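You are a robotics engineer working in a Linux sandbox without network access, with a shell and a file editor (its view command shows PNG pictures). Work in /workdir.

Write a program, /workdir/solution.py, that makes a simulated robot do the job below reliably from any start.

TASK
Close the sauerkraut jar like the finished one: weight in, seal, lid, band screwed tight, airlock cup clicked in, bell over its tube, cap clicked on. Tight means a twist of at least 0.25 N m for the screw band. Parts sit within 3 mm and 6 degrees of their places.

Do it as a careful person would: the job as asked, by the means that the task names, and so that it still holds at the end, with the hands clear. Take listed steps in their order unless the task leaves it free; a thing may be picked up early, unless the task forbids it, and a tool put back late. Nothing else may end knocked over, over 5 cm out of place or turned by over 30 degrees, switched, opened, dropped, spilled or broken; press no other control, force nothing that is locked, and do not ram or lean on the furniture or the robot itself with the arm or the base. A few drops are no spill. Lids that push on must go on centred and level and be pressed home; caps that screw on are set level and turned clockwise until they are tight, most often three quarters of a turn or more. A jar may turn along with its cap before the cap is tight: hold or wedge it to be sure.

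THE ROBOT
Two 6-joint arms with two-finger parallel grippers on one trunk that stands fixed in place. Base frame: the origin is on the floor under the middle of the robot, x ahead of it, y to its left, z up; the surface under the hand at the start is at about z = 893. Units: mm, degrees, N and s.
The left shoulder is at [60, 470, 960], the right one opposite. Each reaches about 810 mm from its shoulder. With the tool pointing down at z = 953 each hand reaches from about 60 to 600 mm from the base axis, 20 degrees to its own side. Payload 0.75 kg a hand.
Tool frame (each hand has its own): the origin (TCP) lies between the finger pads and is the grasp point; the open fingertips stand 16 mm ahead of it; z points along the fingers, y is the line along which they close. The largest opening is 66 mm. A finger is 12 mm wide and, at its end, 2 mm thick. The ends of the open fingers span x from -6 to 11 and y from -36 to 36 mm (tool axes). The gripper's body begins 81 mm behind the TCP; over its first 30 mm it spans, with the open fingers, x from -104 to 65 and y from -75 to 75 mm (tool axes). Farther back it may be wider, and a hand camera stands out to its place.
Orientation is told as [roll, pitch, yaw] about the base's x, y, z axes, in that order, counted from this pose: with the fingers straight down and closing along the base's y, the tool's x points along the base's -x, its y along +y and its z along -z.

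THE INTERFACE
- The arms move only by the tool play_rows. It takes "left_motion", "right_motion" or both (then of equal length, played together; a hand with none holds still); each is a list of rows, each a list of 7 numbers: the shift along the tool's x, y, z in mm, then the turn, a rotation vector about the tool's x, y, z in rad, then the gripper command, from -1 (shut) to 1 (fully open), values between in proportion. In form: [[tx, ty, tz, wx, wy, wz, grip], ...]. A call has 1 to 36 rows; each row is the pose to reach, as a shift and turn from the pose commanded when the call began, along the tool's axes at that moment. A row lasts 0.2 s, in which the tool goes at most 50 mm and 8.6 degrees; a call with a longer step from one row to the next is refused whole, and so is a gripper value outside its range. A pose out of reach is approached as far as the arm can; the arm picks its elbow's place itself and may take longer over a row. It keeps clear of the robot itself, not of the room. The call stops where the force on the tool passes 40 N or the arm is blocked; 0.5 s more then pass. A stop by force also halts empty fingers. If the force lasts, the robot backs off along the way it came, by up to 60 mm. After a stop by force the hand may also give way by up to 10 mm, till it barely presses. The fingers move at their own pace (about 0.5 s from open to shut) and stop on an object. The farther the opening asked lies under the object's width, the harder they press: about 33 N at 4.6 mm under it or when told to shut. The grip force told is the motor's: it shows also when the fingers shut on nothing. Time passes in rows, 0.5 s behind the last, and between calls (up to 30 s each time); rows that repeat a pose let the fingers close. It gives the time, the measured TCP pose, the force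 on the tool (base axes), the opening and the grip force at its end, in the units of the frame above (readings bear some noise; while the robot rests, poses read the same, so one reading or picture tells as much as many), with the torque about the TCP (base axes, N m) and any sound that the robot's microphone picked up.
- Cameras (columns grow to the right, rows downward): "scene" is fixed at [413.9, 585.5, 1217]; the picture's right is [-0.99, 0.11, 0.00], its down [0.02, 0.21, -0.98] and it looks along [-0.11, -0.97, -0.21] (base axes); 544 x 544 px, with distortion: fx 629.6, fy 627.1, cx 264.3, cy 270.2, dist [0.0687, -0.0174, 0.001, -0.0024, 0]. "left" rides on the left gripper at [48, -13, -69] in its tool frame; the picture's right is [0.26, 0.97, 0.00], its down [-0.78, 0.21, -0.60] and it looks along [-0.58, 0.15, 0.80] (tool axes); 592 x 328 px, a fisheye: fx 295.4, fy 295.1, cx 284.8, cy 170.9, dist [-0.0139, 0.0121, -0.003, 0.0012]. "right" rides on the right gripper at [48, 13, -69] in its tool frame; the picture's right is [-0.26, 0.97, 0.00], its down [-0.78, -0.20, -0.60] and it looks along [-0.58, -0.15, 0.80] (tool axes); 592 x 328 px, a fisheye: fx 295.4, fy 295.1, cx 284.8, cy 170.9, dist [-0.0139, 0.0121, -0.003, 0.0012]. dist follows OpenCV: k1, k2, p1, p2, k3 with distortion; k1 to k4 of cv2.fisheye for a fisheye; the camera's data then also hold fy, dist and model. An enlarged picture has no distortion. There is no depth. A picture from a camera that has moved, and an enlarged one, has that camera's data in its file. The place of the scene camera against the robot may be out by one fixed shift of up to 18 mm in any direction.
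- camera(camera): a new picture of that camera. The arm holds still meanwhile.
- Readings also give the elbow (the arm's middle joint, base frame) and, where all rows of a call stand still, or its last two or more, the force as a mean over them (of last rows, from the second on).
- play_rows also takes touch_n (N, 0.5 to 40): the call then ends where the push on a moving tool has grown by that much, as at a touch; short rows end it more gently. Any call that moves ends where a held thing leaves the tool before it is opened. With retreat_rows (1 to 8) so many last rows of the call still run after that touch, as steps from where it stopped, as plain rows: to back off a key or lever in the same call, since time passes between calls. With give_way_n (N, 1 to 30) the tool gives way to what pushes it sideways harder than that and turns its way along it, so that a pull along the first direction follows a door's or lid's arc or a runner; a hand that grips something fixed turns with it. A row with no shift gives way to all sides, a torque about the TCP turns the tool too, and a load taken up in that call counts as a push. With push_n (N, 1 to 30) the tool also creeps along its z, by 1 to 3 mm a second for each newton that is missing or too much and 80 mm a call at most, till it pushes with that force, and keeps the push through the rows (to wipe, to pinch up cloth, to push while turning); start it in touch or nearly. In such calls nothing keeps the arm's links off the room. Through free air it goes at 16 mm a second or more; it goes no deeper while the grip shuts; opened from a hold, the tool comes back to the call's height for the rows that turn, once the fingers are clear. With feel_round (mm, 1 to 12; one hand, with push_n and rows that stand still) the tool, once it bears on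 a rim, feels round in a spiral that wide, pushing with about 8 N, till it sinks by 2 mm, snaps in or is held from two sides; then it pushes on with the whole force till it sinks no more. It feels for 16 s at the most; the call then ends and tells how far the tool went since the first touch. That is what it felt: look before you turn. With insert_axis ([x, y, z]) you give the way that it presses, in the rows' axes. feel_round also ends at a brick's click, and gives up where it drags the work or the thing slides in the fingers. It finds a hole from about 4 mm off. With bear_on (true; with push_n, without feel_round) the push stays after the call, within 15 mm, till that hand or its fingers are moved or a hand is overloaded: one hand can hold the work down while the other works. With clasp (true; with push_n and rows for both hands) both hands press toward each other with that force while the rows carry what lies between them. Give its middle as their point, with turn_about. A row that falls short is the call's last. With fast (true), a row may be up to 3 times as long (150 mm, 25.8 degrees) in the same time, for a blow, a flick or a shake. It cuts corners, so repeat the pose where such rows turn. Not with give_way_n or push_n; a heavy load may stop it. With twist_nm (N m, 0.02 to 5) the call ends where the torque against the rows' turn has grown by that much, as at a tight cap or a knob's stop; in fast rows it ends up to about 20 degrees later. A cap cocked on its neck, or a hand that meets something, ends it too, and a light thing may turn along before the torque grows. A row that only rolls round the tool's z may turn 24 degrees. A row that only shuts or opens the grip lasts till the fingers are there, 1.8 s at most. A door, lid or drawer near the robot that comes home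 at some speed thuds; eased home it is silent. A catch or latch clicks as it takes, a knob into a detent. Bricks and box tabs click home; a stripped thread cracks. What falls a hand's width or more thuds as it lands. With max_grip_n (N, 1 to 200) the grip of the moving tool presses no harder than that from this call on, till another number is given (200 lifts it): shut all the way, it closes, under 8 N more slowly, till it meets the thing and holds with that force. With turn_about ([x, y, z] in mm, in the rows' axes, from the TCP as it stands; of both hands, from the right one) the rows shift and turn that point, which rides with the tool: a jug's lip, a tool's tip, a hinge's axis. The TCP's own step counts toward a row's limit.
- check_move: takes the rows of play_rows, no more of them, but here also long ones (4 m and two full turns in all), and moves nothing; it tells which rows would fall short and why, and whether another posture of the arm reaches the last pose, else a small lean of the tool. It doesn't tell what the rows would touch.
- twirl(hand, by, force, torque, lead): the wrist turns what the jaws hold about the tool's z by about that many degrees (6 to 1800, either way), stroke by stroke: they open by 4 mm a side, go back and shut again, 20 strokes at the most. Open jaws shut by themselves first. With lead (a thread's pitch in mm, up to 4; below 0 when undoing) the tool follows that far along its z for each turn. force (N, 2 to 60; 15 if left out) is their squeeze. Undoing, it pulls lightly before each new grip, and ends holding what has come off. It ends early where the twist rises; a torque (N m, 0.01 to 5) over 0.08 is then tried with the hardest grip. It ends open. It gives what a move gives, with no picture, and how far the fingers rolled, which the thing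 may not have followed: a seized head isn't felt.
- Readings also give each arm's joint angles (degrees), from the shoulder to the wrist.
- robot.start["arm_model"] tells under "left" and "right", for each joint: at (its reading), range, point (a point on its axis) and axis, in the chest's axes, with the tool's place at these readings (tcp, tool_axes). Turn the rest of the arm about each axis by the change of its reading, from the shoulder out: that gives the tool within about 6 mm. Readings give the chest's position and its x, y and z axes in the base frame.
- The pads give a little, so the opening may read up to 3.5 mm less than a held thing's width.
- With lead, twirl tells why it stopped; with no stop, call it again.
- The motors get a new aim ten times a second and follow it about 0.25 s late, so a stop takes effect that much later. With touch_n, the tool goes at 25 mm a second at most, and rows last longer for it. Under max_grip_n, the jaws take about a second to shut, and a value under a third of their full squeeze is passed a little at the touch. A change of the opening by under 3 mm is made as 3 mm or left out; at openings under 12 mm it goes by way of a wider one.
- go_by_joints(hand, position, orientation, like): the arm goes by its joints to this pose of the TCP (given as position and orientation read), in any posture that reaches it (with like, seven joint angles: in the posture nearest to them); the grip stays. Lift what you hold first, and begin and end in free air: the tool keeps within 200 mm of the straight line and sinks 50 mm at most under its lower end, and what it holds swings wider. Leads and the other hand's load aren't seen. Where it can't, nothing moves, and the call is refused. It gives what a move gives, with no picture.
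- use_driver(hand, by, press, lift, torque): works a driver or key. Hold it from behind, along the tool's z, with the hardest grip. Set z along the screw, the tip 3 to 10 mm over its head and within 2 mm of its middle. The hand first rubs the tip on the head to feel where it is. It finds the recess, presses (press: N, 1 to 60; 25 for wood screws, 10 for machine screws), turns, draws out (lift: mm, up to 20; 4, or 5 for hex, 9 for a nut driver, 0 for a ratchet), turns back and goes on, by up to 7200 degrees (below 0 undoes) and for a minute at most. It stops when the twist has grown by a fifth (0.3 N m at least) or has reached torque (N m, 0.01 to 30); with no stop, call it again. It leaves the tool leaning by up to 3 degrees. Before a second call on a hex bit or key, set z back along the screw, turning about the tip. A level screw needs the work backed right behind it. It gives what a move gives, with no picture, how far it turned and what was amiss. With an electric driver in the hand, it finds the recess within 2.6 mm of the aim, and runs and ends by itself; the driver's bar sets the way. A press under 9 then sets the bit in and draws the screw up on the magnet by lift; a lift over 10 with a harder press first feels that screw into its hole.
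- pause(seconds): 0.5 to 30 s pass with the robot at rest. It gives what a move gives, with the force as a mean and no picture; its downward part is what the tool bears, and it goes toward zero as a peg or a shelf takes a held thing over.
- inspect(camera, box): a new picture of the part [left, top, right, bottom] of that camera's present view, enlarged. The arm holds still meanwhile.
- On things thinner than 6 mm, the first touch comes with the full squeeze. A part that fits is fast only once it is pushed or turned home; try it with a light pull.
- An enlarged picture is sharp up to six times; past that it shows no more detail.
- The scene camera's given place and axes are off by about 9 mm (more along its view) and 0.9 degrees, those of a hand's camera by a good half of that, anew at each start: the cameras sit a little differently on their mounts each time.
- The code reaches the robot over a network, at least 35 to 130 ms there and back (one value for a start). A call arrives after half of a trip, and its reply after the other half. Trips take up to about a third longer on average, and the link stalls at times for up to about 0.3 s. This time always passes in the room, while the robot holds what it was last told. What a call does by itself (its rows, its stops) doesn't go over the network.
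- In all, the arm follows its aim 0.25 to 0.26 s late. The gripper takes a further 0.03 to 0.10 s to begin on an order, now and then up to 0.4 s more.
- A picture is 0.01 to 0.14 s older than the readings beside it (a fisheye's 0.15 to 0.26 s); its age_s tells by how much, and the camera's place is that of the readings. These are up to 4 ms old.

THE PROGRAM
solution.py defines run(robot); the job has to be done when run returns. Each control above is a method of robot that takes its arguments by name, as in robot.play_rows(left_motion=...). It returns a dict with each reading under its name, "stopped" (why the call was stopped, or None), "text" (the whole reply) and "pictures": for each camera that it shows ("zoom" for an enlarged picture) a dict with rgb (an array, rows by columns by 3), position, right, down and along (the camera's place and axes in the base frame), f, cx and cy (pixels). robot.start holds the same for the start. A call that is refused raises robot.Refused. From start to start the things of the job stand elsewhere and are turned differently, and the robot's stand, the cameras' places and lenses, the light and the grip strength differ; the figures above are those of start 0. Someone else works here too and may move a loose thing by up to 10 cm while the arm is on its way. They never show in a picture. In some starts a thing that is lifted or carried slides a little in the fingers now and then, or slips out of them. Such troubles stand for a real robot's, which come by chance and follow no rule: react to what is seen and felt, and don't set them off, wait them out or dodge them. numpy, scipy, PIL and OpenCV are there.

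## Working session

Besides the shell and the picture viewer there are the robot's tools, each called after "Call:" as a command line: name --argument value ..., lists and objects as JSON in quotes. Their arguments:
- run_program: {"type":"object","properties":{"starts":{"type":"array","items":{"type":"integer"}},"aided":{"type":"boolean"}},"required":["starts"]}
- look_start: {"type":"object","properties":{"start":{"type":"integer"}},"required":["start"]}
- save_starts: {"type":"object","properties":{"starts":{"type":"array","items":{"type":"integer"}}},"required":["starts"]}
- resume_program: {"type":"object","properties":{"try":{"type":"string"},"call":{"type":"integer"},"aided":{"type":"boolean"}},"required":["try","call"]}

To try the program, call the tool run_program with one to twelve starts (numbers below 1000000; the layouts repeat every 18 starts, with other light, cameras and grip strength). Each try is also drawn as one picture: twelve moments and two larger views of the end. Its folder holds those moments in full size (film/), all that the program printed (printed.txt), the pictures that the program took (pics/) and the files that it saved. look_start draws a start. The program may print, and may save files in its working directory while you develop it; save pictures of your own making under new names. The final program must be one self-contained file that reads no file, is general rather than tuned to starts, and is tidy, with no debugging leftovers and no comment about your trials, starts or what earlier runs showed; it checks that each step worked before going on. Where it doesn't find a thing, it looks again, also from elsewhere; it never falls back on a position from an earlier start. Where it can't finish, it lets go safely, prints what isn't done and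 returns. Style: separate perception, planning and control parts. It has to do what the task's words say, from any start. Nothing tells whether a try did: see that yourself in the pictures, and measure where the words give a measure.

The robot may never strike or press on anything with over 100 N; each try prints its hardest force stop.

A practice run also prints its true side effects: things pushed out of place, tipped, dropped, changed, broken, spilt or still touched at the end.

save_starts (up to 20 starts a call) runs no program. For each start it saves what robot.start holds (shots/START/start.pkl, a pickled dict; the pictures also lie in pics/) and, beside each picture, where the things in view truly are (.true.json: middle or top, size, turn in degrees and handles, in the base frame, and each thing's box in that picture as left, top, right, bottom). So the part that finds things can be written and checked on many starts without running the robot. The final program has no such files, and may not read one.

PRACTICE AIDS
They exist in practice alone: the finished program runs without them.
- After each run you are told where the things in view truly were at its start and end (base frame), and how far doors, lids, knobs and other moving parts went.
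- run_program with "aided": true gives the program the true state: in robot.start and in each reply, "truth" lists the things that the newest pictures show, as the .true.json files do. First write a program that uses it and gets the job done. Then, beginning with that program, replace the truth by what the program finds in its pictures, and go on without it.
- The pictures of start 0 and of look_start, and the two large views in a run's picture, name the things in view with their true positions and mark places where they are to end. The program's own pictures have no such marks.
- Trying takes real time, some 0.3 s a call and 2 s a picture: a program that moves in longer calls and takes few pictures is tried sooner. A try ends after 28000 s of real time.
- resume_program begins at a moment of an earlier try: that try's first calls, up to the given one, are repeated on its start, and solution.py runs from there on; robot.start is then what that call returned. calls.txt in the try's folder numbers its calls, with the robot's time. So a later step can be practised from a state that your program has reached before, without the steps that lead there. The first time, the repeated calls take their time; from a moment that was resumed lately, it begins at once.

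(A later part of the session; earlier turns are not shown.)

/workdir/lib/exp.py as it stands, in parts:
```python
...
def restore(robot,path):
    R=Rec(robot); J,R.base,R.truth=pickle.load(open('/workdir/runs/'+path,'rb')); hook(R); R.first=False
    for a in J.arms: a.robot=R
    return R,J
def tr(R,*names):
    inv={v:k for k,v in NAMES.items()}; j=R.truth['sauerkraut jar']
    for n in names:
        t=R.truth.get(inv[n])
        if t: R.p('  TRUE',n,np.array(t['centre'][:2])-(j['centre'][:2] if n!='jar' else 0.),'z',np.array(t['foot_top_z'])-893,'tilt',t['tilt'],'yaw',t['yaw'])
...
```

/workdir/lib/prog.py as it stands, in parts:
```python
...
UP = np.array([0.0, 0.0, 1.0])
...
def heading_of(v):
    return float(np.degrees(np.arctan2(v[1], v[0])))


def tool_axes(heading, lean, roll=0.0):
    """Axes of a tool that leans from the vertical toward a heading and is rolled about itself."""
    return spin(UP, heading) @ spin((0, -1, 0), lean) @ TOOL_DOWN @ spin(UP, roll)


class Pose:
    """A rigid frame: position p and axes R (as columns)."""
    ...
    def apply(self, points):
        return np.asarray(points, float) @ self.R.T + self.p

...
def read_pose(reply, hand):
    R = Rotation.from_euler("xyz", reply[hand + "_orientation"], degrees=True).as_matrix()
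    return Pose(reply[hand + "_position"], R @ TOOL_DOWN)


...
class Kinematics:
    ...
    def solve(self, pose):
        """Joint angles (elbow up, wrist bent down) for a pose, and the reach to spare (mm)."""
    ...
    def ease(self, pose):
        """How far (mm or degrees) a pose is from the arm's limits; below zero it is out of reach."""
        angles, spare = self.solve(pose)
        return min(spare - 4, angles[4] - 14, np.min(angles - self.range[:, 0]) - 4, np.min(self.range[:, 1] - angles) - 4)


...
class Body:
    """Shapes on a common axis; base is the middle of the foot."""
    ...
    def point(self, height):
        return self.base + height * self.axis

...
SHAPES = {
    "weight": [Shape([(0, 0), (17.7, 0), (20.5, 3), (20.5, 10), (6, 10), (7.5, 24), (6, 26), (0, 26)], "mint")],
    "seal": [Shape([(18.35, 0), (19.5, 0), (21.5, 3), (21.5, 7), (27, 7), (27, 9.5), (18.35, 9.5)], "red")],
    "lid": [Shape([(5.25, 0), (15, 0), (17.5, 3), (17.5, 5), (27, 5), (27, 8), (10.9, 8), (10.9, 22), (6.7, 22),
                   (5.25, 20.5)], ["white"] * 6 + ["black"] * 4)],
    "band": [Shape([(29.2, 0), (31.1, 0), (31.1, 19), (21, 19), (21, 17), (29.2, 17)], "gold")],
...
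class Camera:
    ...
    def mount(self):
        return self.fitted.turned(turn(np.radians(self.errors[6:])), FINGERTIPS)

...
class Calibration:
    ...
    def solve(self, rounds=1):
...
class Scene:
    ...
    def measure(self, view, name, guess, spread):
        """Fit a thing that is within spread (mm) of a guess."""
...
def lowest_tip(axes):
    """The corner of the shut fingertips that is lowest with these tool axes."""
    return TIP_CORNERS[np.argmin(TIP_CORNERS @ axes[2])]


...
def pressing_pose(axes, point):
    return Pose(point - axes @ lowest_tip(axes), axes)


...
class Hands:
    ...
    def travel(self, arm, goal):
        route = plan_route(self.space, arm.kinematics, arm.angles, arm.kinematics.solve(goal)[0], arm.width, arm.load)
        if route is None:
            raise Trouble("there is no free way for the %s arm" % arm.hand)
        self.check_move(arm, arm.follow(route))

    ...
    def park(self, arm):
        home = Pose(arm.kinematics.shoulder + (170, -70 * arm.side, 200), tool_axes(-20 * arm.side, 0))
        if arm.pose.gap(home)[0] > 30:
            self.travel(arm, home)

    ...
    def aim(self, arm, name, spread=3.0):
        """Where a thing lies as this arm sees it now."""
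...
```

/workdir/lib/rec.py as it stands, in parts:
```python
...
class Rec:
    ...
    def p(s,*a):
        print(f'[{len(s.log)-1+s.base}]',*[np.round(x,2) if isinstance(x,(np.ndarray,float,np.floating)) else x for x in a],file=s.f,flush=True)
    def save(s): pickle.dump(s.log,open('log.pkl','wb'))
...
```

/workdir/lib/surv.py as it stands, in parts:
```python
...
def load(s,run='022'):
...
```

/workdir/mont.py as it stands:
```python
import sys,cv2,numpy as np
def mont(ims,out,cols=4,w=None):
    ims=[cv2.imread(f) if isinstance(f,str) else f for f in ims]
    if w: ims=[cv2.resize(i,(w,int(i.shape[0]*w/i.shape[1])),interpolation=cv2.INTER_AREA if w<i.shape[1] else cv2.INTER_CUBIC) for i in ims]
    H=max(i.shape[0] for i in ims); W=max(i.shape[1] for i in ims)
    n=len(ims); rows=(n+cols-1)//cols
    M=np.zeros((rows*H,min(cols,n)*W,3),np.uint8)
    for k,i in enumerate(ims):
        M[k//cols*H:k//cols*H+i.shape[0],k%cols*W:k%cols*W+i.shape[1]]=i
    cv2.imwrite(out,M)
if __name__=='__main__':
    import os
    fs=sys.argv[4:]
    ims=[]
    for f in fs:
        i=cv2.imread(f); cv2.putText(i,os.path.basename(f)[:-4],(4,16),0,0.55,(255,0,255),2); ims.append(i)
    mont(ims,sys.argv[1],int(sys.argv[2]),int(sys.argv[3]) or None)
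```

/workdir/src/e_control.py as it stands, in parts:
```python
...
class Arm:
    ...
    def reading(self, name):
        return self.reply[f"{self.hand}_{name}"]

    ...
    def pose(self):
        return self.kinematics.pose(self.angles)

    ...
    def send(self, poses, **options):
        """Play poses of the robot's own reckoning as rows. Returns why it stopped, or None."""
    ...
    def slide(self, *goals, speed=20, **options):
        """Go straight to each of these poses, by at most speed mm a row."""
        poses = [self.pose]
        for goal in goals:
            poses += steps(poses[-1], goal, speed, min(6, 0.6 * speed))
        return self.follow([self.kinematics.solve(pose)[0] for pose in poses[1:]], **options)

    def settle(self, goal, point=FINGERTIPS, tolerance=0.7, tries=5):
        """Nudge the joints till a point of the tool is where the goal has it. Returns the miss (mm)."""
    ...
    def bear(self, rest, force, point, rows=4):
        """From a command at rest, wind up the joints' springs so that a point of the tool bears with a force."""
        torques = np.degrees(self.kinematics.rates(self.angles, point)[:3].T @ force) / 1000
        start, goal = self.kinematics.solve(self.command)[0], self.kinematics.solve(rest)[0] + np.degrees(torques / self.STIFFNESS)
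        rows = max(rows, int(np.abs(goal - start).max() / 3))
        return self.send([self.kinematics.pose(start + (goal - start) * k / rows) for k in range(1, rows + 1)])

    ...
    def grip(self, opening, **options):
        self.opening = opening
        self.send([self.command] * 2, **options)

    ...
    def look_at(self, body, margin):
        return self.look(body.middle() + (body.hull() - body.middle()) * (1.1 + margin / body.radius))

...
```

View /workdir/v/m.jpg

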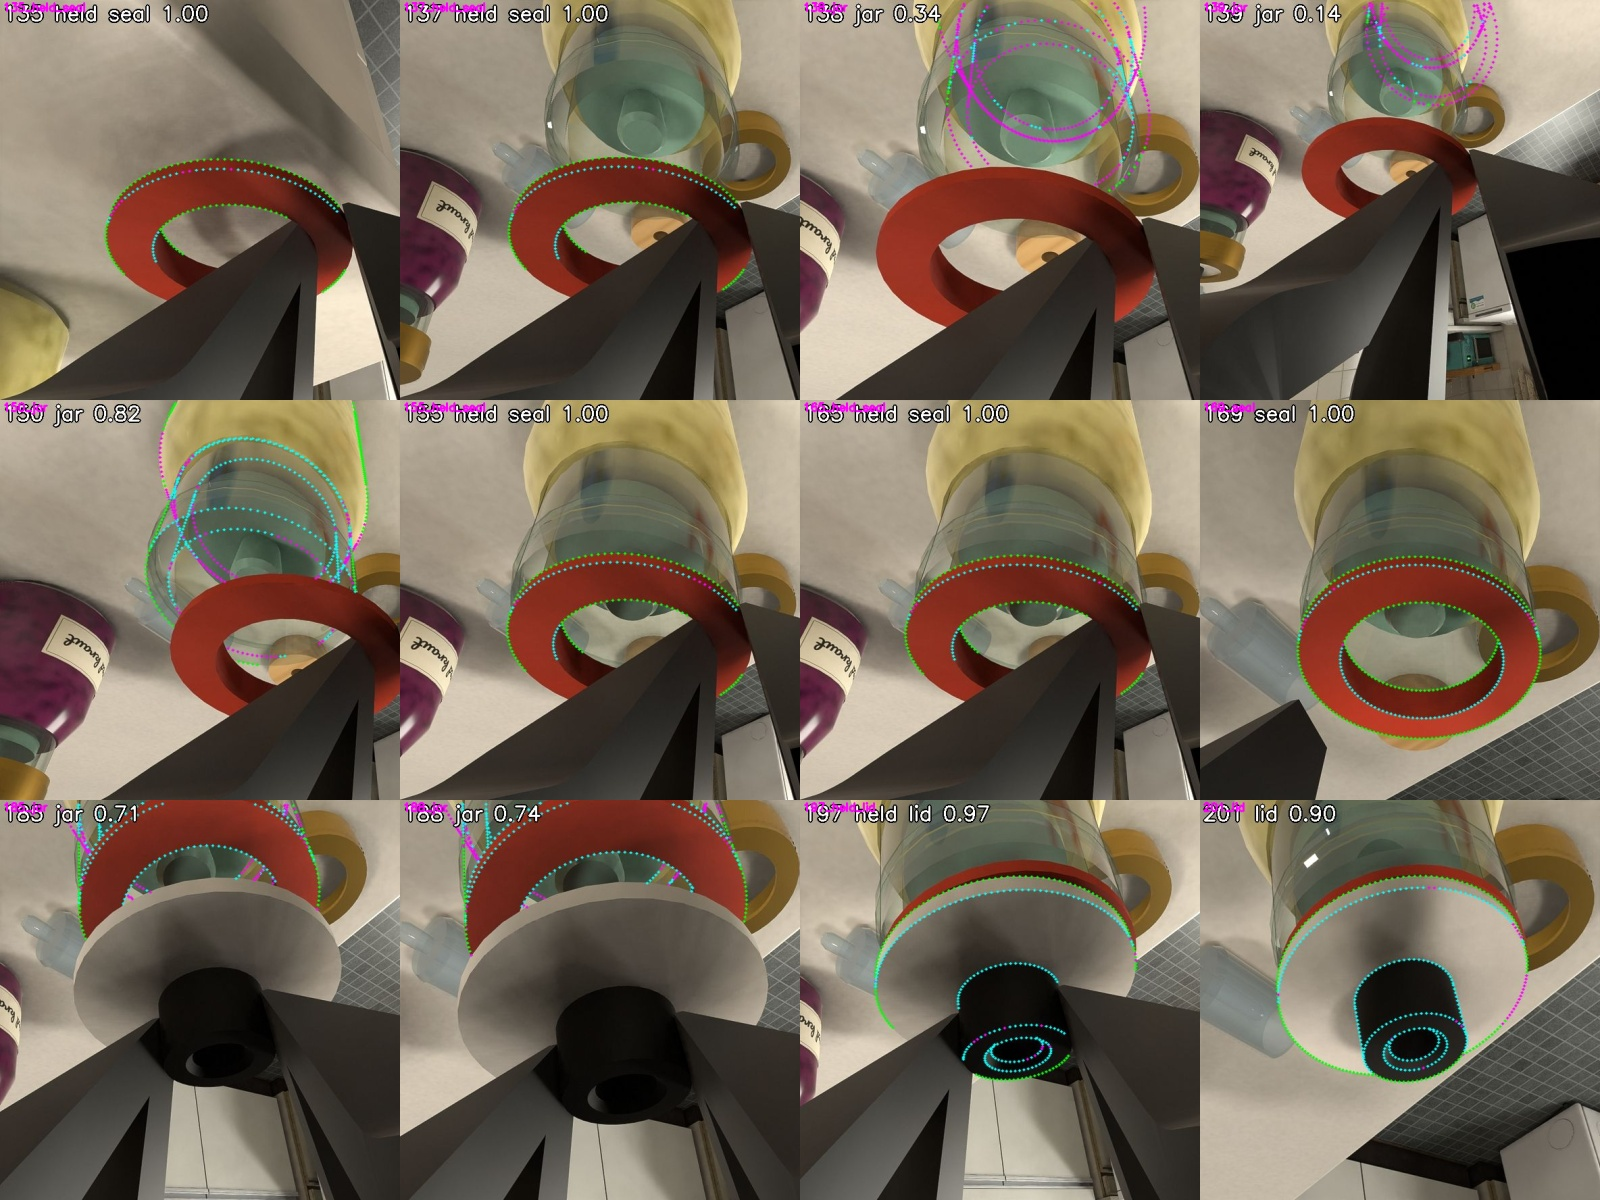

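```bash
cd /workdir; ls runs; grep -n -i "seal\|lid" runs/01[0-6]*/out.txt | grep -i "true\|seat" | cut -c1-200 | head -40
```

```text
002_start1
003_start3
004_start2
004_start3
005_start3
006_start0
007_start0
007_start14
007_start4
008_start4
009_start2
009_start6
010_start23
011_start23
012_start3
013_start3
014_start3
015_start3
016_start3
017_start3
018_start3
019_start3
020_start3
021_start3
022_start0
022_start15
022_start17
022_start2
022_start6
022_start7
023_start1
runs/012_start3/out.txt:49:[106]   TRUE seal [3. 0.] z [153. 164.] tilt 1 yaw -111.0
runs/012_start3/out.txt:54:[113]   TRUE seal [1. 0.] z [131. 141.] tilt 0 yaw -111.0
runs/012_start3/out.txt:62:[118]   TRUE seal [1. 1.] z [123. 133.] tilt 0 yaw -113.0
runs/012_start3/out.txt:64:[123]   TRUE seal [0. 1.] z [118. 129.] tilt 1 yaw -113.0
runs/012_start3/out.txt:73:[140]   TRUE lid [0. 1.] z [146. 168.] tilt 0 yaw -38.0
runs/012_start3/out.txt:78:[148]   TRUE lid [-2.  0.] z [129. 151.] tilt 0 yaw -38.0
runs/012_start3/out.txt:85:[152]   TRUE lid [0. 0.] z [123. 146.] tilt 1 yaw -37.0
runs/012_start3/out.txt:87:[157]   TRUE lid [0. 0.] z [123. 146.] tilt 1 yaw -38.0
runs/013_start3/out.txt:10:[210]   TRUE lid [1. 0.] z [123. 146.] tilt 1 yaw -56.0
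runs/013_start3/out.txt:13:[218]   TRUE lid [1. 1.] z [123. 146.] tilt 1 yaw -47.0
runs/013_start3/out.txt:17:[221]   TRUE lid [0. 0.] z [123. 146.] tilt 1 yaw -121.0
runs/013_start3/out.txt:20:[227]   TRUE lid [-2. -1.] z [123. 147.] tilt 2 yaw -92.0
runs/013_start3/out.txt:24:[230]   TRUE lid [0. 0.] z [123. 146.] tilt 1 yaw -91.0
runs/013_start3/out.txt:27:[235]   TRUE lid [0. 0.] z [123. 146.] tilt 1 yaw -94.0
runs/013_start3/out.txt:31:[238]   TRUE lid [0. 0.] z [123. 146.] tilt 1 yaw -94.0
runs/013_start3/out.txt:34:[242]   TRUE lid [1. 0.] z [123. 146.] tilt 1 yaw -95.0
runs/013_start3/out.txt:38:[245]   TRUE lid [1. 0.] z [123. 146.] tilt 1 yaw -95.0
runs/013_start3/out.txt:41:[249]   TRUE lid [1. 0.] z [123. 146.] tilt 1 yaw -95.0
runs/013_start3/out.txt:45:[252]   TRUE lid [1. 0.] z [123. 146.] tilt 1 yaw -95.0
runs/013_start3/out.txt:48:[260]   TRUE lid [1. 0.] z [123. 146.] tilt 1 yaw -95.0
runs/013_start3/out.txt:52:[263]   TRUE lid [1. 0.] z [123. 146.] tilt 1 yaw -95.0
runs/013_start3/out.txt:55:[271]   TRUE lid [1. 0.] z [123. 146.] tilt 1 yaw -95.0
runs/013_start3/out.txt:59:[274]   TRUE lid [1. 0.] z [123. 146.] tilt 1 yaw -95.0
runs/013_start3/out.txt:62:[281]   TRUE lid [1. 0.] z [123. 146.] tilt 1 yaw -95.0
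```

```bash
cd /workdir; python3 - <<'EOF'
import pickle,glob,sys
sys.path.insert(0,'lib')
for d in sorted(glob.glob('runs/0[01]*')):
    try: L=pickle.load(open(d+'/log.pkl','rb'))
    except Exception as e: continue
    last={}
    for i,(n,kw,r) in enumerate(L):
        for t in r.get('truth',[]) or []:
            if t['name'] in('jar seal','airlock lid') and t['foot_top_z'][0]>1000:
                k=(tuple(t['foot_top_z']),t['tilt'])
                if last.get(t['name'])!=k: print(d,i,t['name'],[z-893 for z in t['foot_top_z']],t['tilt'],t['centre'])
                last[t['name']]=k
EOF
```

```text
Traceback (most recent call last):
  File "<stdin>", line 7, in <module>
ValueError: not enough values to unpack (expected 3, got 2)
```

```bash
cd /workdir; sed -n 40,66p runs/012_start3/out.txt | cut -c1-170; cat > solution.py <<'EOF'
import sys
sys.path.insert(0,'/workdir/lib')
from exp import *
def run(robot):
    R,J=restore(robot,'023_start1/ck_3.pkl'); L,A=J.arms; jar=J.bodies['jar']
    try:
        axes=A.pose.R; J.park(A)
        h=heading_of(jar.base-L.kinematics.shoulder)
        for sw in (0,40):
            ax=tool_axes(h+sw,90,180); ax=tool_axes(h+sw,55,180)
            along=ax@L.camera.mount.R[:,2]; R.p(along)
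            for ax in (tool_axes(h+sw,125,180),tool_axes(h+sw,52,0)):
                along=ax@L.camera.mount.R[:,2]; P=Pose(jar.point(125)-140*along-ax@L.camera.mount.p,ax); R.p(along,L.kinematics.ease(P))
                if abs(along[2])<.2 and L.kinematics.ease(P)>0:
                    J.travel(L,P); L.look_at(Body(SHAPES['seal'],jar.point(120)),4); tr(R,'seal')
        J.park(L)
        ax=tool_axes(heading_of(jar.base-A.kinematics.shoulder),15); tip=lowest_tip(ax)
        J.travel(A,pressing_pose(ax,jar.point(150))); jar=J.aim(A,'jar',8); A.grip(45)
        J.slide(A,pressing_pose(ax,jar.point(137)),speed=4); A.settle(pressing_pose(ax,jar.point(136)),tip)
        J.slide(A,pressing_pose(ax,jar.point(133)),speed=2); rest=A.command
        for f in (1,2,3,4,6,8,11,14):
            A.bear(rest,-f*UP,tip); A.look_at(Body(SHAPES['seal'],jar.point(120)),4); R.p(f,A.pose.apply(tip)-jar.base,A.reading('contact_force')); tr(R,'seal')
        A.bear(rest,0*UP,tip); J.slide(A,pressing_pose(ax,jar.point(150)),speed=4); A.look_at(Body(SHAPES['seal'],jar.point(120)),4); tr(R,'seal')
    except Exception: R.p(traceback.format_exc())
EOF
```

```text
[94]   TRUE weight [-1.  1.] z [ 90. 116.] tilt 0 yaw -137.0
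[94]   TRUE jar [421. 113.] z [  0. 125.] tilt 0 yaw -100.0
[94] PLAN seal left 5.55 21.0
[97] aim seal [ 0.59 -0.33  1.3 ] tilt 0.22 sup 1.0 0.98 255 [0.12 0.12 0.18]
[99] aim seal [-0.22  0.05  0.87] tilt 0.21 sup 1.0 0.99 296 [0.08 0.08 0.11]
[101] settled 0.65
[102] grip 26.2 5.8
[104] load seal [-1.04 -1.35  0.24] turned 1.73 sup 0.15 0.15 182 [1.08 0.85 1.2 ] [1.39 1.2 ] w 26.2
[106] load seal [-1.12 -2.11  0.56] turned 1.0 sup 0.15 0.16 186 [1.06 0.65 1.11] [1.25 1.43] w 26.2
[106]   TRUE seal [3. 0.] z [153. 164.] tilt 1 yaw -111.0
[106]   TRUE jar [421. 113.] z [  0. 125.] tilt 0 yaw -100.0
[106] est [  0.96  -0.64 153.48]
[107] aim jar [-0.79  0.35  1.27] tilt 0.25 sup 0.69 0.75 221 [0.08 0.07 0.15]
[113] load seal [-1.21 -2.09  0.72] turned 1.11 sup 0.14 0.15 186 [0.92 0.63 1.02] [1.28 1.45] w 26.2
[113]   TRUE seal [1. 0.] z [131. 141.] tilt 0 yaw -111.0
[113] est [  0.12  -0.21 130.56]
[113] CHECKPOINT seal 113
[114] down 126 [  0.14  -0.37 125.46] [3.2, -2.8, 1.4] 26.2 None 
[115] down 123 [ -0.14  -0.3  123.67] [5.2, -5.4, 3.2] 26.2 None 
[116] down 120 [  0.51   0.   121.59] [4.1, -3.9, 7.4] 26.2 None 
[117] down 117 [  1.17  -0.11 120.  ] [-2.5, 1.9, 1.4] 26.2 None 
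[118] load seal [-1.74 -0.74 -0.78] turned 1.18 sup 0.17 0.16 181 [0.89 0.6  0.94] [1.11 1.11] w 26.2
[118]   TRUE seal [1. 1.] z [123. 133.] tilt 0 yaw -113.0
[123] aim seal [0.89 1.03 0.13] tilt 1.13 sup 1.0 0.98 250 [0.12 0.09 0.22]
[123]   TRUE seal [0. 1.] z [118. 129.] tilt 1 yaw -113.0
[123]   TRUE jar [422. 113.] z [  0. 125.] tilt 0 yaw -102.0
[123] PLAN lid left 5.7 20.0
```

Call:
resume_program --try "023_start1" --call 169 --aided true

```text
start 1: the program ran to its end; ended at 264 s after 4 calls; force stops 1, the hardest at 40 N; side effects: none; picture: runs/024_start1/film.png
truly, at the start (base frame, mm): sauerkraut jar middle [412.0, -3.0, 955.0], turned 83.0 degrees; pickle weight middle [330.0, 132.0, 906.0], turned -16.0 degrees; jar seal middle [308.0, 40.0, 898.0], turned 1.0 degrees; airlock lid middle [342.0, -183.0, 904.0], turned -178.0 degrees; airlock bell middle [506.0, -183.0, 908.0], turned -15.0 degrees; screw band middle [438.0, 106.0, 902.0], turned 167.0 degrees; airlock cup middle [544.0, 17.0, 910.0], turned -14.0 degrees; dust cap middle [401.0, -82.0, 899.0], turned -171.0 degrees; waffle iron lid middle [470.0, -348.0, 982.0], turned to -0.0 degrees (shut 0.0, open 100.0); airlock stand middle [532.0, 110.0, 903.0], turned -180.0 degrees; waffle iron dial middle [528.0, -262.0, 929.0], turned to 0.0 degrees (shut 0.0, open 90.0); waffle iron middle [470.0, -365.0, 929.0], turned -180.0 degrees; finished kraut jar middle [620.0, -30.0, 992.0], turned -135.0 degrees; batter jug middle [634.0, -159.0, 943.0], turned 110.0 degrees
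truly, at the end (base frame, mm): sauerkraut jar middle [399.0, -18.0, 955.0], turned 112.0 degrees; pickle weight middle [401.0, -19.0, 996.0], turned 43.0 degrees; jar seal middle [400.0, -20.0, 1021.0], turned 24.0 degrees; airlock lid middle [342.0, -183.0, 904.0], turned -178.0 degrees; airlock bell middle [506.0, -183.0, 908.0], turned -15.0 degrees; screw band middle [438.0, 106.0, 902.0], turned 167.0 degrees; airlock cup middle [544.0, 17.0, 910.0], turned -14.0 degrees; airlock stand middle [532.0, 110.0, 903.0], turned -180.0 degrees; finished kraut jar middle [620.0, -30.0, 992.0], turned -135.0 degrees; waffle iron lid middle [470.0, -348.0, 982.0], turned to -0.0 degrees (shut 0.0, open 100.0); waffle iron middle [470.0, -365.0, 929.0], turned -180.0 degrees; waffle iron dial middle [528.0, -262.0, 929.0], turned to 0.0 degrees (shut 0.0, open 90.0); batter jug middle [634.0, -159.0, 943.0], turned 110.0 degrees; top baking drawer middle [540.0, -44.0, 743.0], slid to 0.0 (shut 0.0, open 392.0)
truly, parts that move: waffle iron lid turns from 0 (shut) to 100 (open) degrees: -0 at the start, -0 to -0 on the way, -0 at the end; waffle iron dial turns from 0 (shut) to 90 (open) degrees: 0 at the start, 0 to 0 on the way, 0 at the end; top baking drawer slides from 0 (shut) to 392 (open) mm: 0 at the start, 0 to 0 on the way, 0 at the end; vacuum pump knob slides from 0 (shut) to 26 (open) mm: -0 at the start, -0 to -0 on the way, -0 at the end; vacuum canister lid turns from 0 (shut) to 102 (open) degrees: -0 at the start, -0 to -0 on the way, -0 at the end; coffee mill crank turns from 0 (shut) to 360 (open) degrees: -0 at the start, -0 to -0 on the way, -0 at the end; second baking drawer slides from 0 (shut) to 392 (open) mm: 0 at the start, 0 to 0 on the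 way, 0 at the end
```

```bash
cd /workdir; cat runs/024_start1/out.txt | cut -c1-220; ls runs/024_start1/pics
```

```text
[170] [ 0.06 -0.36 -0.93]
[170] [ 0.46 -0.89 -0.01] -7.86
[170] [ 0.72 -0.69 -0.04] 3.97
[172]   TRUE seal [0. 0.] z [122. 134.] tilt 2 yaw -3.0
[172] [ 0.28 -0.23 -0.93]
[172] [ 0.92 -0.39 -0.01] 22.1
[173] EVENT play_rows [] stopped in row 36 (left hand): the force on the tool passed its limit at 40 N (the readings are from after the stop); the commanded pose is now the measured one
[173] Traceback (most recent call last):
  File "solution.py", line 15, in run
    J.travel(L,P); L.look_at(Body(SHAPES['seal'],jar.point(120)),4); tr(R,'seal')
    ~~~~~~~~^^^^^
  File "/workdir/lib/prog.py", line 1638, in travel
    self.check_move(arm, arm.follow(route))
    ~~~~~~~~~~~~~~~^^^^^^^^^^^^^^^^^^^^^^^^
  File "/workdir/lib/prog.py", line 1632, in check_move
    raise Trouble("the %s arm was %s" % (arm.hand, stopped))
prog.Trouble: the left arm was stopped in row 36 (left hand): the force on the tool passed its limit at 40 N (the readings are from after the stop); the commanded pose is now the measured one

197_zoom.json
197_zoom.png
201_zoom.json
201_zoom.png
```

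```bash
cd /workdir; ls -la runs/024_start1/pics; tail -5 runs/024_start1/calls.txt | cut -c1-200; python3 mont.py v/m.jpg 2 700 runs/024_start1/pics/*.png
```

```text
total 860
drwxr-xr-x 2 agent agent   4096 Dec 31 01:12 .
drwxr-xr-x 5 agent agent   4096 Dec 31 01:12 ..
-rw-r--r-- 1 agent agent    195 Jan  1  1970 197_zoom.json
-rw-r--r-- 1 agent agent 422126 Jan  1  1970 197_zoom.png
-rw-r--r-- 1 agent agent    197 Jan  1  1970 201_zoom.json
-rw-r--r-- 1 agent agent 437835 Jan  1  1970 201_zoom.png
169 246.8 s inspect
170 251.3 s play_rows
171 255.8 s play_rows
172 255.9 s inspect
173 263.8 s play_rows
```

View /workdir/v/m.jpg

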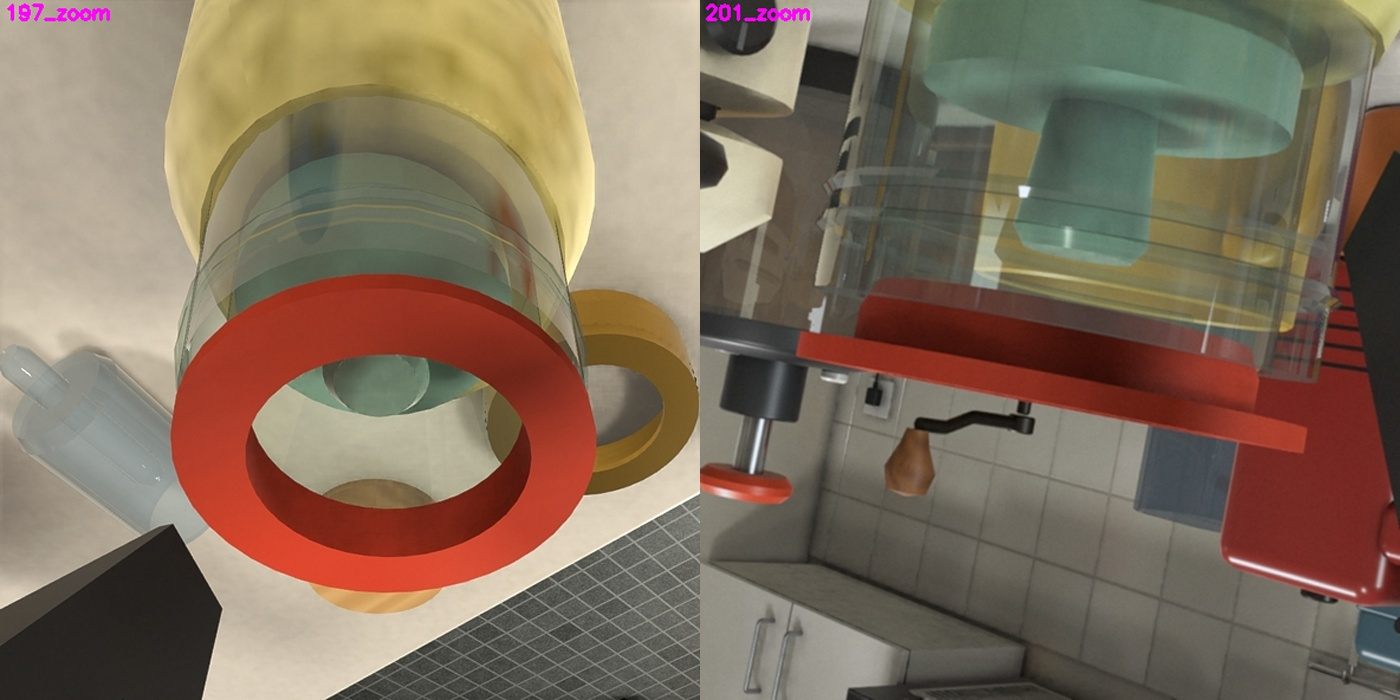

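```bash
cd /workdir; cat > solution.py <<'EOF'
import sys
sys.path.insert(0,'/workdir/lib')
from exp import *
def run(robot):
    R,J=restore(robot,'023_start1/ck_3.pkl'); L,A=J.arms; jar=J.bodies['jar']
    try:
        ax=tool_axes(heading_of(jar.base-A.kinematics.shoulder),15); tip=lowest_tip(ax)
        J.travel(A,pressing_pose(ax,jar.point(150))); jar=J.aim(A,'jar',3); A.grip(44)
        J.slide(A,pressing_pose(ax,jar.point(137)),speed=4); A.settle(pressing_pose(ax,jar.point(138)),tip)
        J.slide(A,pressing_pose(ax,jar.point(135)),speed=2); rest=A.command
        for f in (0,1,2,3,4,6,8,11,14):
            A.bear(rest,-f*UP,tip); v=A.look_at(Body(SHAPES['seal'],jar.point(120)),4); R.p(f,A.pose.apply(tip)-jar.base,A.reading('contact_force')); tr(R,'seal')
            fit=J.scene.measure(v,'seal',Body(SHAPES['seal'],jar.point(120)),3); R.p(fit.base-jar.base,fit.axis,fit.support)
        A.bear(rest,0*UP,tip); J.slide(A,pressing_pose(ax,jar.point(150)),speed=4); A.look_at(Body(SHAPES['seal'],jar.point(120)),4); tr(R,'seal')
    except Exception: R.p(traceback.format_exc())
EOF
```

```text
(no output)
```

Call:
resume_program --try "023_start1" --call 169 --aided true

```text
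start 1: the program ran to its end; ended at 281 s after 31 calls; force stops 0; side effects: none; picture: runs/025_start1/film.png
truly, at the start (base frame, mm): sauerkraut jar middle [412.0, -3.0, 955.0], turned 83.0 degrees; pickle weight middle [330.0, 132.0, 906.0], turned -16.0 degrees; jar seal middle [308.0, 40.0, 898.0], turned 1.0 degrees; airlock lid middle [342.0, -183.0, 904.0], turned -178.0 degrees; airlock bell middle [506.0, -183.0, 908.0], turned -15.0 degrees; screw band middle [438.0, 106.0, 902.0], turned 167.0 degrees; airlock cup middle [544.0, 17.0, 910.0], turned -14.0 degrees; dust cap middle [401.0, -82.0, 899.0], turned -171.0 degrees; waffle iron lid middle [470.0, -348.0, 982.0], turned to -0.0 degrees (shut 0.0, open 100.0); airlock stand middle [532.0, 110.0, 903.0], turned -180.0 degrees; waffle iron dial middle [528.0, -262.0, 929.0], turned to 0.0 degrees (shut 0.0, open 90.0); waffle iron middle [470.0, -365.0, 929.0], turned -180.0 degrees; finished kraut jar middle [620.0, -30.0, 992.0], turned -135.0 degrees; batter jug middle [634.0, -159.0, 943.0], turned 110.0 degrees
truly, at the end (base frame, mm): sauerkraut jar middle [412.0, -3.0, 955.0], turned 83.0 degrees; pickle weight middle [414.0, -4.0, 996.0], turned 13.0 degrees; jar seal middle [412.0, -2.0, 1018.0], turned -3.0 degrees; airlock lid middle [342.0, -183.0, 904.0], turned -178.0 degrees; airlock bell middle [506.0, -183.0, 908.0], turned -15.0 degrees; screw band middle [438.0, 106.0, 902.0], turned 167.0 degrees; airlock cup middle [544.0, 17.0, 910.0], turned -14.0 degrees; dust cap middle [401.0, -82.0, 899.0], turned -171.0 degrees; airlock stand middle [532.0, 110.0, 903.0], turned -180.0 degrees; finished kraut jar middle [620.0, -30.0, 992.0], turned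 -135.0 degrees; batter jug middle [634.0, -159.0, 943.0], turned 110.0 degrees; waffle iron dial middle [528.0, -262.0, 929.0], turned to 0.0 degrees (shut 0.0, open 90.0); top baking drawer middle [540.0, -44.0, 743.0], slid to 0.0 (shut 0.0, open 392.0); waffle iron lid middle [470.0, -348.0, 982.0], turned to -0.0 degrees (shut 0.0, open 100.0); waffle iron middle [470.0, -365.0, 929.0], turned -180.0 degrees; bean measure middle [809.0, -160.0, 923.0], turned 0.0 degrees
truly, parts that move: waffle iron lid turns from 0 (shut) to 100 (open) degrees: -0 at the start, -0 to -0 on the way, -0 at the end; waffle iron dial turns from 0 (shut) to 90 (open) degrees: 0 at the start, 0 to 0 on the way, 0 at the end; top baking drawer slides from 0 (shut) to 392 (open) mm: 0 at the start, 0 to 0 on the way, 0 at the end
```

```bash
cd /workdir; cat runs/025_start1/out.txt | cut -c1-220
```

```text
[171] aim jar [-0.15 -0.    5.64] tilt 1.35 sup 0.76 0.67 216 [0.05 0.05 0.09]
[181] 0 [  0.77  -1.51 132.92] [3.6, 4.2, 0.0]
[181]   TRUE seal [0. 0.] z [123. 132.] tilt 0 yaw -3.0
[181] [  0.21   0.46 117.14] [0.01 0.   1.  ] 1.0
[183] 1 [ -0.58  -2.79 140.21] [-3.7, -4.6, -1.8]
[183]   TRUE seal [0. 0.] z [123. 132.] tilt 0 yaw -3.0
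[183] [ -0.08   0.32 116.75] [0. 0. 1.] 1.0
[185] 2 [ -0.01  -2.38 132.53] [2.8, 3.3, 1.0]
[185]   TRUE seal [0. 0.] z [123. 132.] tilt 0 yaw -3.0
[185] [  0.15   0.13 116.44] [0.01 0.   1.  ] 1.0
[187] 3 [ -0.27  -2.71 135.82] [1.7, 1.9, 1.9]
[187]   TRUE seal [0. 0.] z [122. 132.] tilt 0 yaw -3.0
[187] [  0.29   0.4  116.69] [-0.    0.01  1.  ] 0.99
[189] 4 [ -0.6   -2.32 134.62] [-2.8, -3.7, 0.2]
[189]   TRUE seal [0. 0.] z [122. 132.] tilt 0 yaw -3.0
[189] [  0.21   0.39 116.95] [0. 0. 1.] 1.0
[191] 6 [ -1.02  -2.09 131.33] [-2.9, -3.7, -0.7]
[191]   TRUE seal [0. 0.] z [121. 131.] tilt 1 yaw -3.0
[191] [  0.65   0.17 115.92] [0.01 0.01 1.  ] 1.0
[193] 8 [ -1.48  -2.95 128.44] [-4.3, -7.6, -0.7]
[193]   TRUE seal [0. 1.] z [119. 131.] tilt 2 yaw -3.0
[193] [  1.21   0.55 114.26] [-0.01 -0.01  1.  ] 1.0
[195] 11 [ -1.58  -2.68 123.36] [-4.2, -6.2, -0.1]
[195]   TRUE seal [0. 1.] z [118. 131.] tilt 3 yaw -3.0
[195] [  1.58   1.77 112.56] [-0.02 -0.03  1.  ] 0.99
[197] 14 [ -1.36  -2.57 123.15] [2.9, 3.6, 10.2]
[197]   TRUE seal [0. 1.] z [118. 131.] tilt 3 yaw -3.0
[197] [  1.02   1.04 114.14] [-0.03 -0.04  1.  ] 1.0
[200]   TRUE seal [0. 1.] z [118. 131.] tilt 3 yaw -3.0
```

```bash
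cd /workdir; cat > solution.py <<'EOF'
import sys
sys.path.insert(0,'/workdir/lib')
from exp import *
def run(robot):
    R,J=restore(robot,'023_start1/ck_3.pkl'); L,A=J.arms; jar=J.bodies['jar']
    K=A.kinematics
    def st(*a): R.p(*a,A.pose.apply(tip)-jar.base,'F',A.reading('contact_force'),'J',A.reading('joint angles'),'cmd',K.solve(A.command)[0],K.solve(A.command)[1],'rd',K.solve(read_pose(A.reply,A.hand))[0],A.reply['time_s'])
    try:
        ax=tool_axes(heading_of(jar.base-A.kinematics.shoulder),15); tip=lowest_tip(ax)
        J.travel(A,pressing_pose(ax,jar.point(150))); jar=J.aim(A,'jar',3); A.grip(44)
        J.slide(A,pressing_pose(ax,jar.point(137)),speed=4); st(); A.settle(pressing_pose(ax,jar.point(138)),tip); st()
        J.slide(A,pressing_pose(ax,jar.point(135)),speed=2); rest=A.command; st()
        for f in (0,1,2,3,4,6,8,11,14):
            A.bear(rest,-f*UP,tip); st(f); 
            A.send([A.command]*2); st('  ')
    except Exception: R.p(traceback.format_exc())
    R.save()
EOF
```

```text
(no output)
```

Call:
resume_program --try "023_start1" --call 169 --aided true

```text
start 1: the program ran to its end; ended at 286 s after 29 calls; force stops 0; side effects: pk seal is still touched; picture: runs/026_start1/film.png
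truly, at the start (base frame, mm): sauerkraut jar middle [412.0, -3.0, 955.0], turned 83.0 degrees; pickle weight middle [330.0, 132.0, 906.0], turned -16.0 degrees; jar seal middle [308.0, 40.0, 898.0], turned 1.0 degrees; airlock lid middle [342.0, -183.0, 904.0], turned -178.0 degrees; airlock bell middle [506.0, -183.0, 908.0], turned -15.0 degrees; screw band middle [438.0, 106.0, 902.0], turned 167.0 degrees; airlock cup middle [544.0, 17.0, 910.0], turned -14.0 degrees; dust cap middle [401.0, -82.0, 899.0], turned -171.0 degrees; waffle iron lid middle [470.0, -348.0, 982.0], turned to -0.0 degrees (shut 0.0, open 100.0); airlock stand middle [532.0, 110.0, 903.0], turned -180.0 degrees; waffle iron dial middle [528.0, -262.0, 929.0], turned to 0.0 degrees (shut 0.0, open 90.0); waffle iron middle [470.0, -365.0, 929.0], turned -180.0 degrees; finished kraut jar middle [620.0, -30.0, 992.0], turned -135.0 degrees; batter jug middle [634.0, -159.0, 943.0], turned 110.0 degrees
truly, at the end (base frame, mm): sauerkraut jar middle [411.0, -3.0, 956.0], turned 84.0 degrees; pickle weight middle [412.0, -4.0, 996.0], turned 14.0 degrees; jar seal middle [411.0, -2.0, 1018.0], turned -2.0 degrees; airlock lid middle [342.0, -183.0, 904.0], turned -178.0 degrees; airlock bell middle [506.0, -183.0, 908.0], turned -15.0 degrees; screw band middle [438.0, 106.0, 902.0], turned 167.0 degrees; airlock cup middle [544.0, 17.0, 910.0], turned -14.0 degrees; dust cap middle [401.0, -82.0, 899.0], turned -171.0 degrees; airlock stand middle [532.0, 110.0, 903.0], turned -180.0 degrees; finished kraut jar middle [620.0, -30.0, 992.0], turned -135.0 degrees; batter jug middle [634.0, -159.0, 943.0], turned 110.0 degrees; waffle iron dial middle [528.0, -262.0, 929.0], turned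 to 0.0 degrees (shut 0.0, open 90.0); top baking drawer middle [540.0, -44.0, 743.0], slid to 0.0 (shut 0.0, open 392.0); waffle iron lid middle [470.0, -348.0, 982.0], turned to -0.0 degrees (shut 0.0, open 100.0); waffle iron middle [470.0, -365.0, 929.0], turned -180.0 degrees; bean measure middle [809.0, -160.0, 923.0], turned 0.0 degrees
truly, parts that move: waffle iron lid turns from 0 (shut) to 100 (open) degrees: -0 at the start, -0 to -0 on the way, -0 at the end; waffle iron dial turns from 0 (shut) to 90 (open) degrees: 0 at the start, 0 to 0 on the way, 0 at the end; top baking drawer slides from 0 (shut) to 392 (open) mm: 0 at the start, 0 to 0 on the way, 0 at the end
```

```bash
cd /workdir; cat runs/026_start1/out.txt | cut -c1-250
```

```text
[171] aim jar [-0.18  0.03  1.53] tilt 0.19 sup 0.27 0.42 200 [0.06 0.05 0.17]
[172] aim jar [0.63 0.72 4.04] tilt 2.16 sup 0.67 0.65 139 [0.11 0.09 0.25]
[174] [  0.48  -0.7  128.88] F [-1.1, -2.6, -3.1] J [52.3, 49.1, 0.0, 16.4, 1.1, 100.8, -0.3] cmd [ 52.5   49.95  13.25   0.84 102.47  -0.11] 0.09 rd [ 52.29  49.82  14.79   1.16 101.64  -0.41] 253.9
[179] [ -1.14  -0.51 127.97] F [7.0, 7.5, 5.1] J [52.3, 49.4, 0.0, 15.8, 1.5, 101.4, -0.3] cmd [ 52.35  50.9   12.17   1.18 103.53  -0.19] 0.02 rd [ 52.32  49.7   15.16   1.46 101.68  -0.32] 260.9
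[180] [ -1.49  -3.56 127.54] F [2.6, 2.2, 4.2] J [52.4, 50.4, 0.0, 13.8, 0.7, 103.2, 0.0] cmd [ 52.5   50.62  12.9    0.74 103.55  -0.1 ] 0.06 rd [ 52.41  51.04  12.45   0.76 103.84  -0.05] 263.1
[181] 0 [ -1.6   -3.82 126.45] F [2.7, 2.4, 1.7] J [52.5, 50.2, 0.0, 14.3, 0.7, 103.0, 0.0] cmd [ 52.49  50.62  12.9    0.75 103.55  -0.11] 0.06 rd [ 52.44  50.98  12.78   0.65 103.78  -0.05] 264.5
[182]    [ -1.6   -3.82 126.45] F [3.1, 1.7, 2.0] J [52.5, 50.2, 0.0, 14.3, 0.7, 103.0, 0.0] cmd [ 52.49  50.62  12.9    0.75 103.55  -0.11] 0.06 rd [ 52.44  50.98  12.78   0.65 103.78  -0.05] 265.5
[183] 1 [ -2.    -3.03 123.53] F [6.1, 7.1, 4.7] J [52.4, 49.6, 0.0, 16.2, 0.9, 101.9, 0.0] cmd [ 52.49  50.75  12.98   0.75 103.59  -0.11] 0.07 rd [ 52.42  50.25  14.81   0.93 102.67   0.07] 267.4
[184]    [ -2.    -3.02 123.63] F [4.6, 7.6, 4.3] J [52.4, 49.5, 0.0, 16.3, 1.0, 101.9, 0.0] cmd [ 52.49  50.75  12.98   0.75 103.59  -0.11] 0.07 rd [ 52.42  50.38  14.53   0.93 102.82   0.08] 268.4
[185] 2 [ -0.71  -4.04 123.82] F [6.9, 8.1, 7.3] J [52.3, 48.4, 0.0, 18.4, 0.7, 100.6, 0.1] cmd [ 52.49  50.88  13.05   0.75 103.64  -0.11] 0.08 rd [ 52.34  48.34  18.55   0.7  100.53   0.12] 269.9
[186]    [  0.09  -4.75 123.62] F [7.1, 7.6, 6.0] J [52.3, 48.4, 0.0, 18.5, 0.7, 100.6, 0.1] cmd [ 52.49  50.88  13.05   0.75 103.64  -0.11] 0.08 rd [ 52.24  48.14  18.99   0.7  100.3    0.11] 270.9
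[187] 3 [  0.17  -4.83 123.61] F [8.3, 9.6, 7.7] J [52.2, 48.1, 0.0, 19.0, 0.9, 100.3, 0.1] cmd [ 52.49  51.01  13.14   0.75 103.68  -0.11] 0.08 rd [ 52.18  48.12  19.04   0.81 100.27   0.08] 272.3
[188]    [  0.14  -4.92 123.6 ] F [7.2, 8.4, 6.8] J [52.2, 48.1, 0.0, 19.1, 0.9, 100.3, 0.1] cmd [ 52.49  51.01  13.14   0.75 103.68  -0.11] 0.08 rd [ 52.14  48.02  19.24   0.92 100.18   0.06] 273.3
[189] 4 [  0.09  -5.9  124.59] F [-1.0, -3.0, 0.5] J [52.1, 51.3, 0.0, 12.4, 0.8, 104.2, 0.0] cmd [ 52.49  51.14  13.22   0.75 103.73  -0.11] 0.09 rd [ 52.15  51.8   11.45   0.75 104.68  -0.01] 274.7
[190]    [  0.16  -5.94 124.56] F [-0.9, -2.8, 0.3] J [52.1, 51.4, 0.0, 12.4, 0.8, 104.2, 0.0] cmd [ 52.49  51.14  13.22   0.75 103.73  -0.11] 0.09 rd [ 52.14  51.81  11.45   0.75 104.68  -0.02] 275.7
[191] 6 [  0.39  -5.61 123.78] F [-3.1, -5.4, 1.8] J [52.2, 50.3, 0.0, 14.6, 0.7, 103.0, 0.0] cmd [ 52.49  51.4   13.36   0.75 103.8   -0.11] 0.1 rd [ 52.14  51.89  11.45   0.75 104.59  -0.02] 277.2
[192]    [  0.39  -5.61 123.78] F [-2.4, -4.9, 0.8] J [52.2, 50.4, 0.0, 14.5, 0.7, 103.0, 0.0] cmd [ 52.49  51.4   13.36   0.75 103.8   -0.11] 0.1 rd [ 52.14  51.89  11.45   0.75 104.59  -0.02] 278.2
[193] 8 [  0.6   -5.38 123.75] F [4.2, 4.3, 9.7] J [52.2, 49.9, 0.0, 15.4, 0.7, 102.5, 0.0] cmd [ 52.49  51.66  13.51   0.75 103.88  -0.11] 0.12 rd [ 52.15  51.05  13.15   0.72 103.63   0.07] 279.6
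[194]    [  0.6   -5.48 123.75] F [3.3, 4.1, 9.2] J [52.2, 49.9, 0.0, 15.4, 0.7, 102.5, 0.1] cmd [ 52.49  51.66  13.51   0.75 103.88  -0.11] 0.12 rd [ 52.14  50.71  13.83   0.73 103.29   0.06] 280.7
[195] 11 [  0.27  -5.85 123.51] F [-1.0, -2.5, 9.8] J [52.2, 51.3, 0.0, 12.8, 0.7, 104.0, 0.1] cmd [ 52.49  52.06  13.75   0.76 104.01  -0.11] 0.15 rd [ 52.14  51.91  11.45   0.73 104.67   0.08] 282.1
[196]    [  0.27  -5.85 123.51] F [-2.1, -3.6, 9.6] J [52.2, 51.3, 0.0, 12.8, 0.7, 104.0, 0.1] cmd [ 52.49  52.06  13.75   0.76 104.01  -0.11] 0.15 rd [ 52.14  51.91  11.45   0.73 104.67   0.08] 283.1
[197] 14 [  0.4   -5.51 123.65] F [-2.0, -4.8, 11.1] J [52.1, 50.1, 0.0, 15.1, 1.0, 102.8, 0.2] cmd [ 52.49  52.45  13.97   0.76 104.13  -0.11] 0.17 rd [ 52.05  51.87  11.52   1.02 104.54   0.25] 284.5
[198]    [  0.4   -5.63 123.64] F [-2.8, -4.7, 10.3] J [52.1, 50.2, 0.0, 14.8, 1.0, 102.9, 0.3] cmd [ 52.49  52.45  13.97   0.76 104.13  -0.11] 0.17 rd [ 52.05  51.09  13.08   0.99 103.76   0.33] 285.5
```

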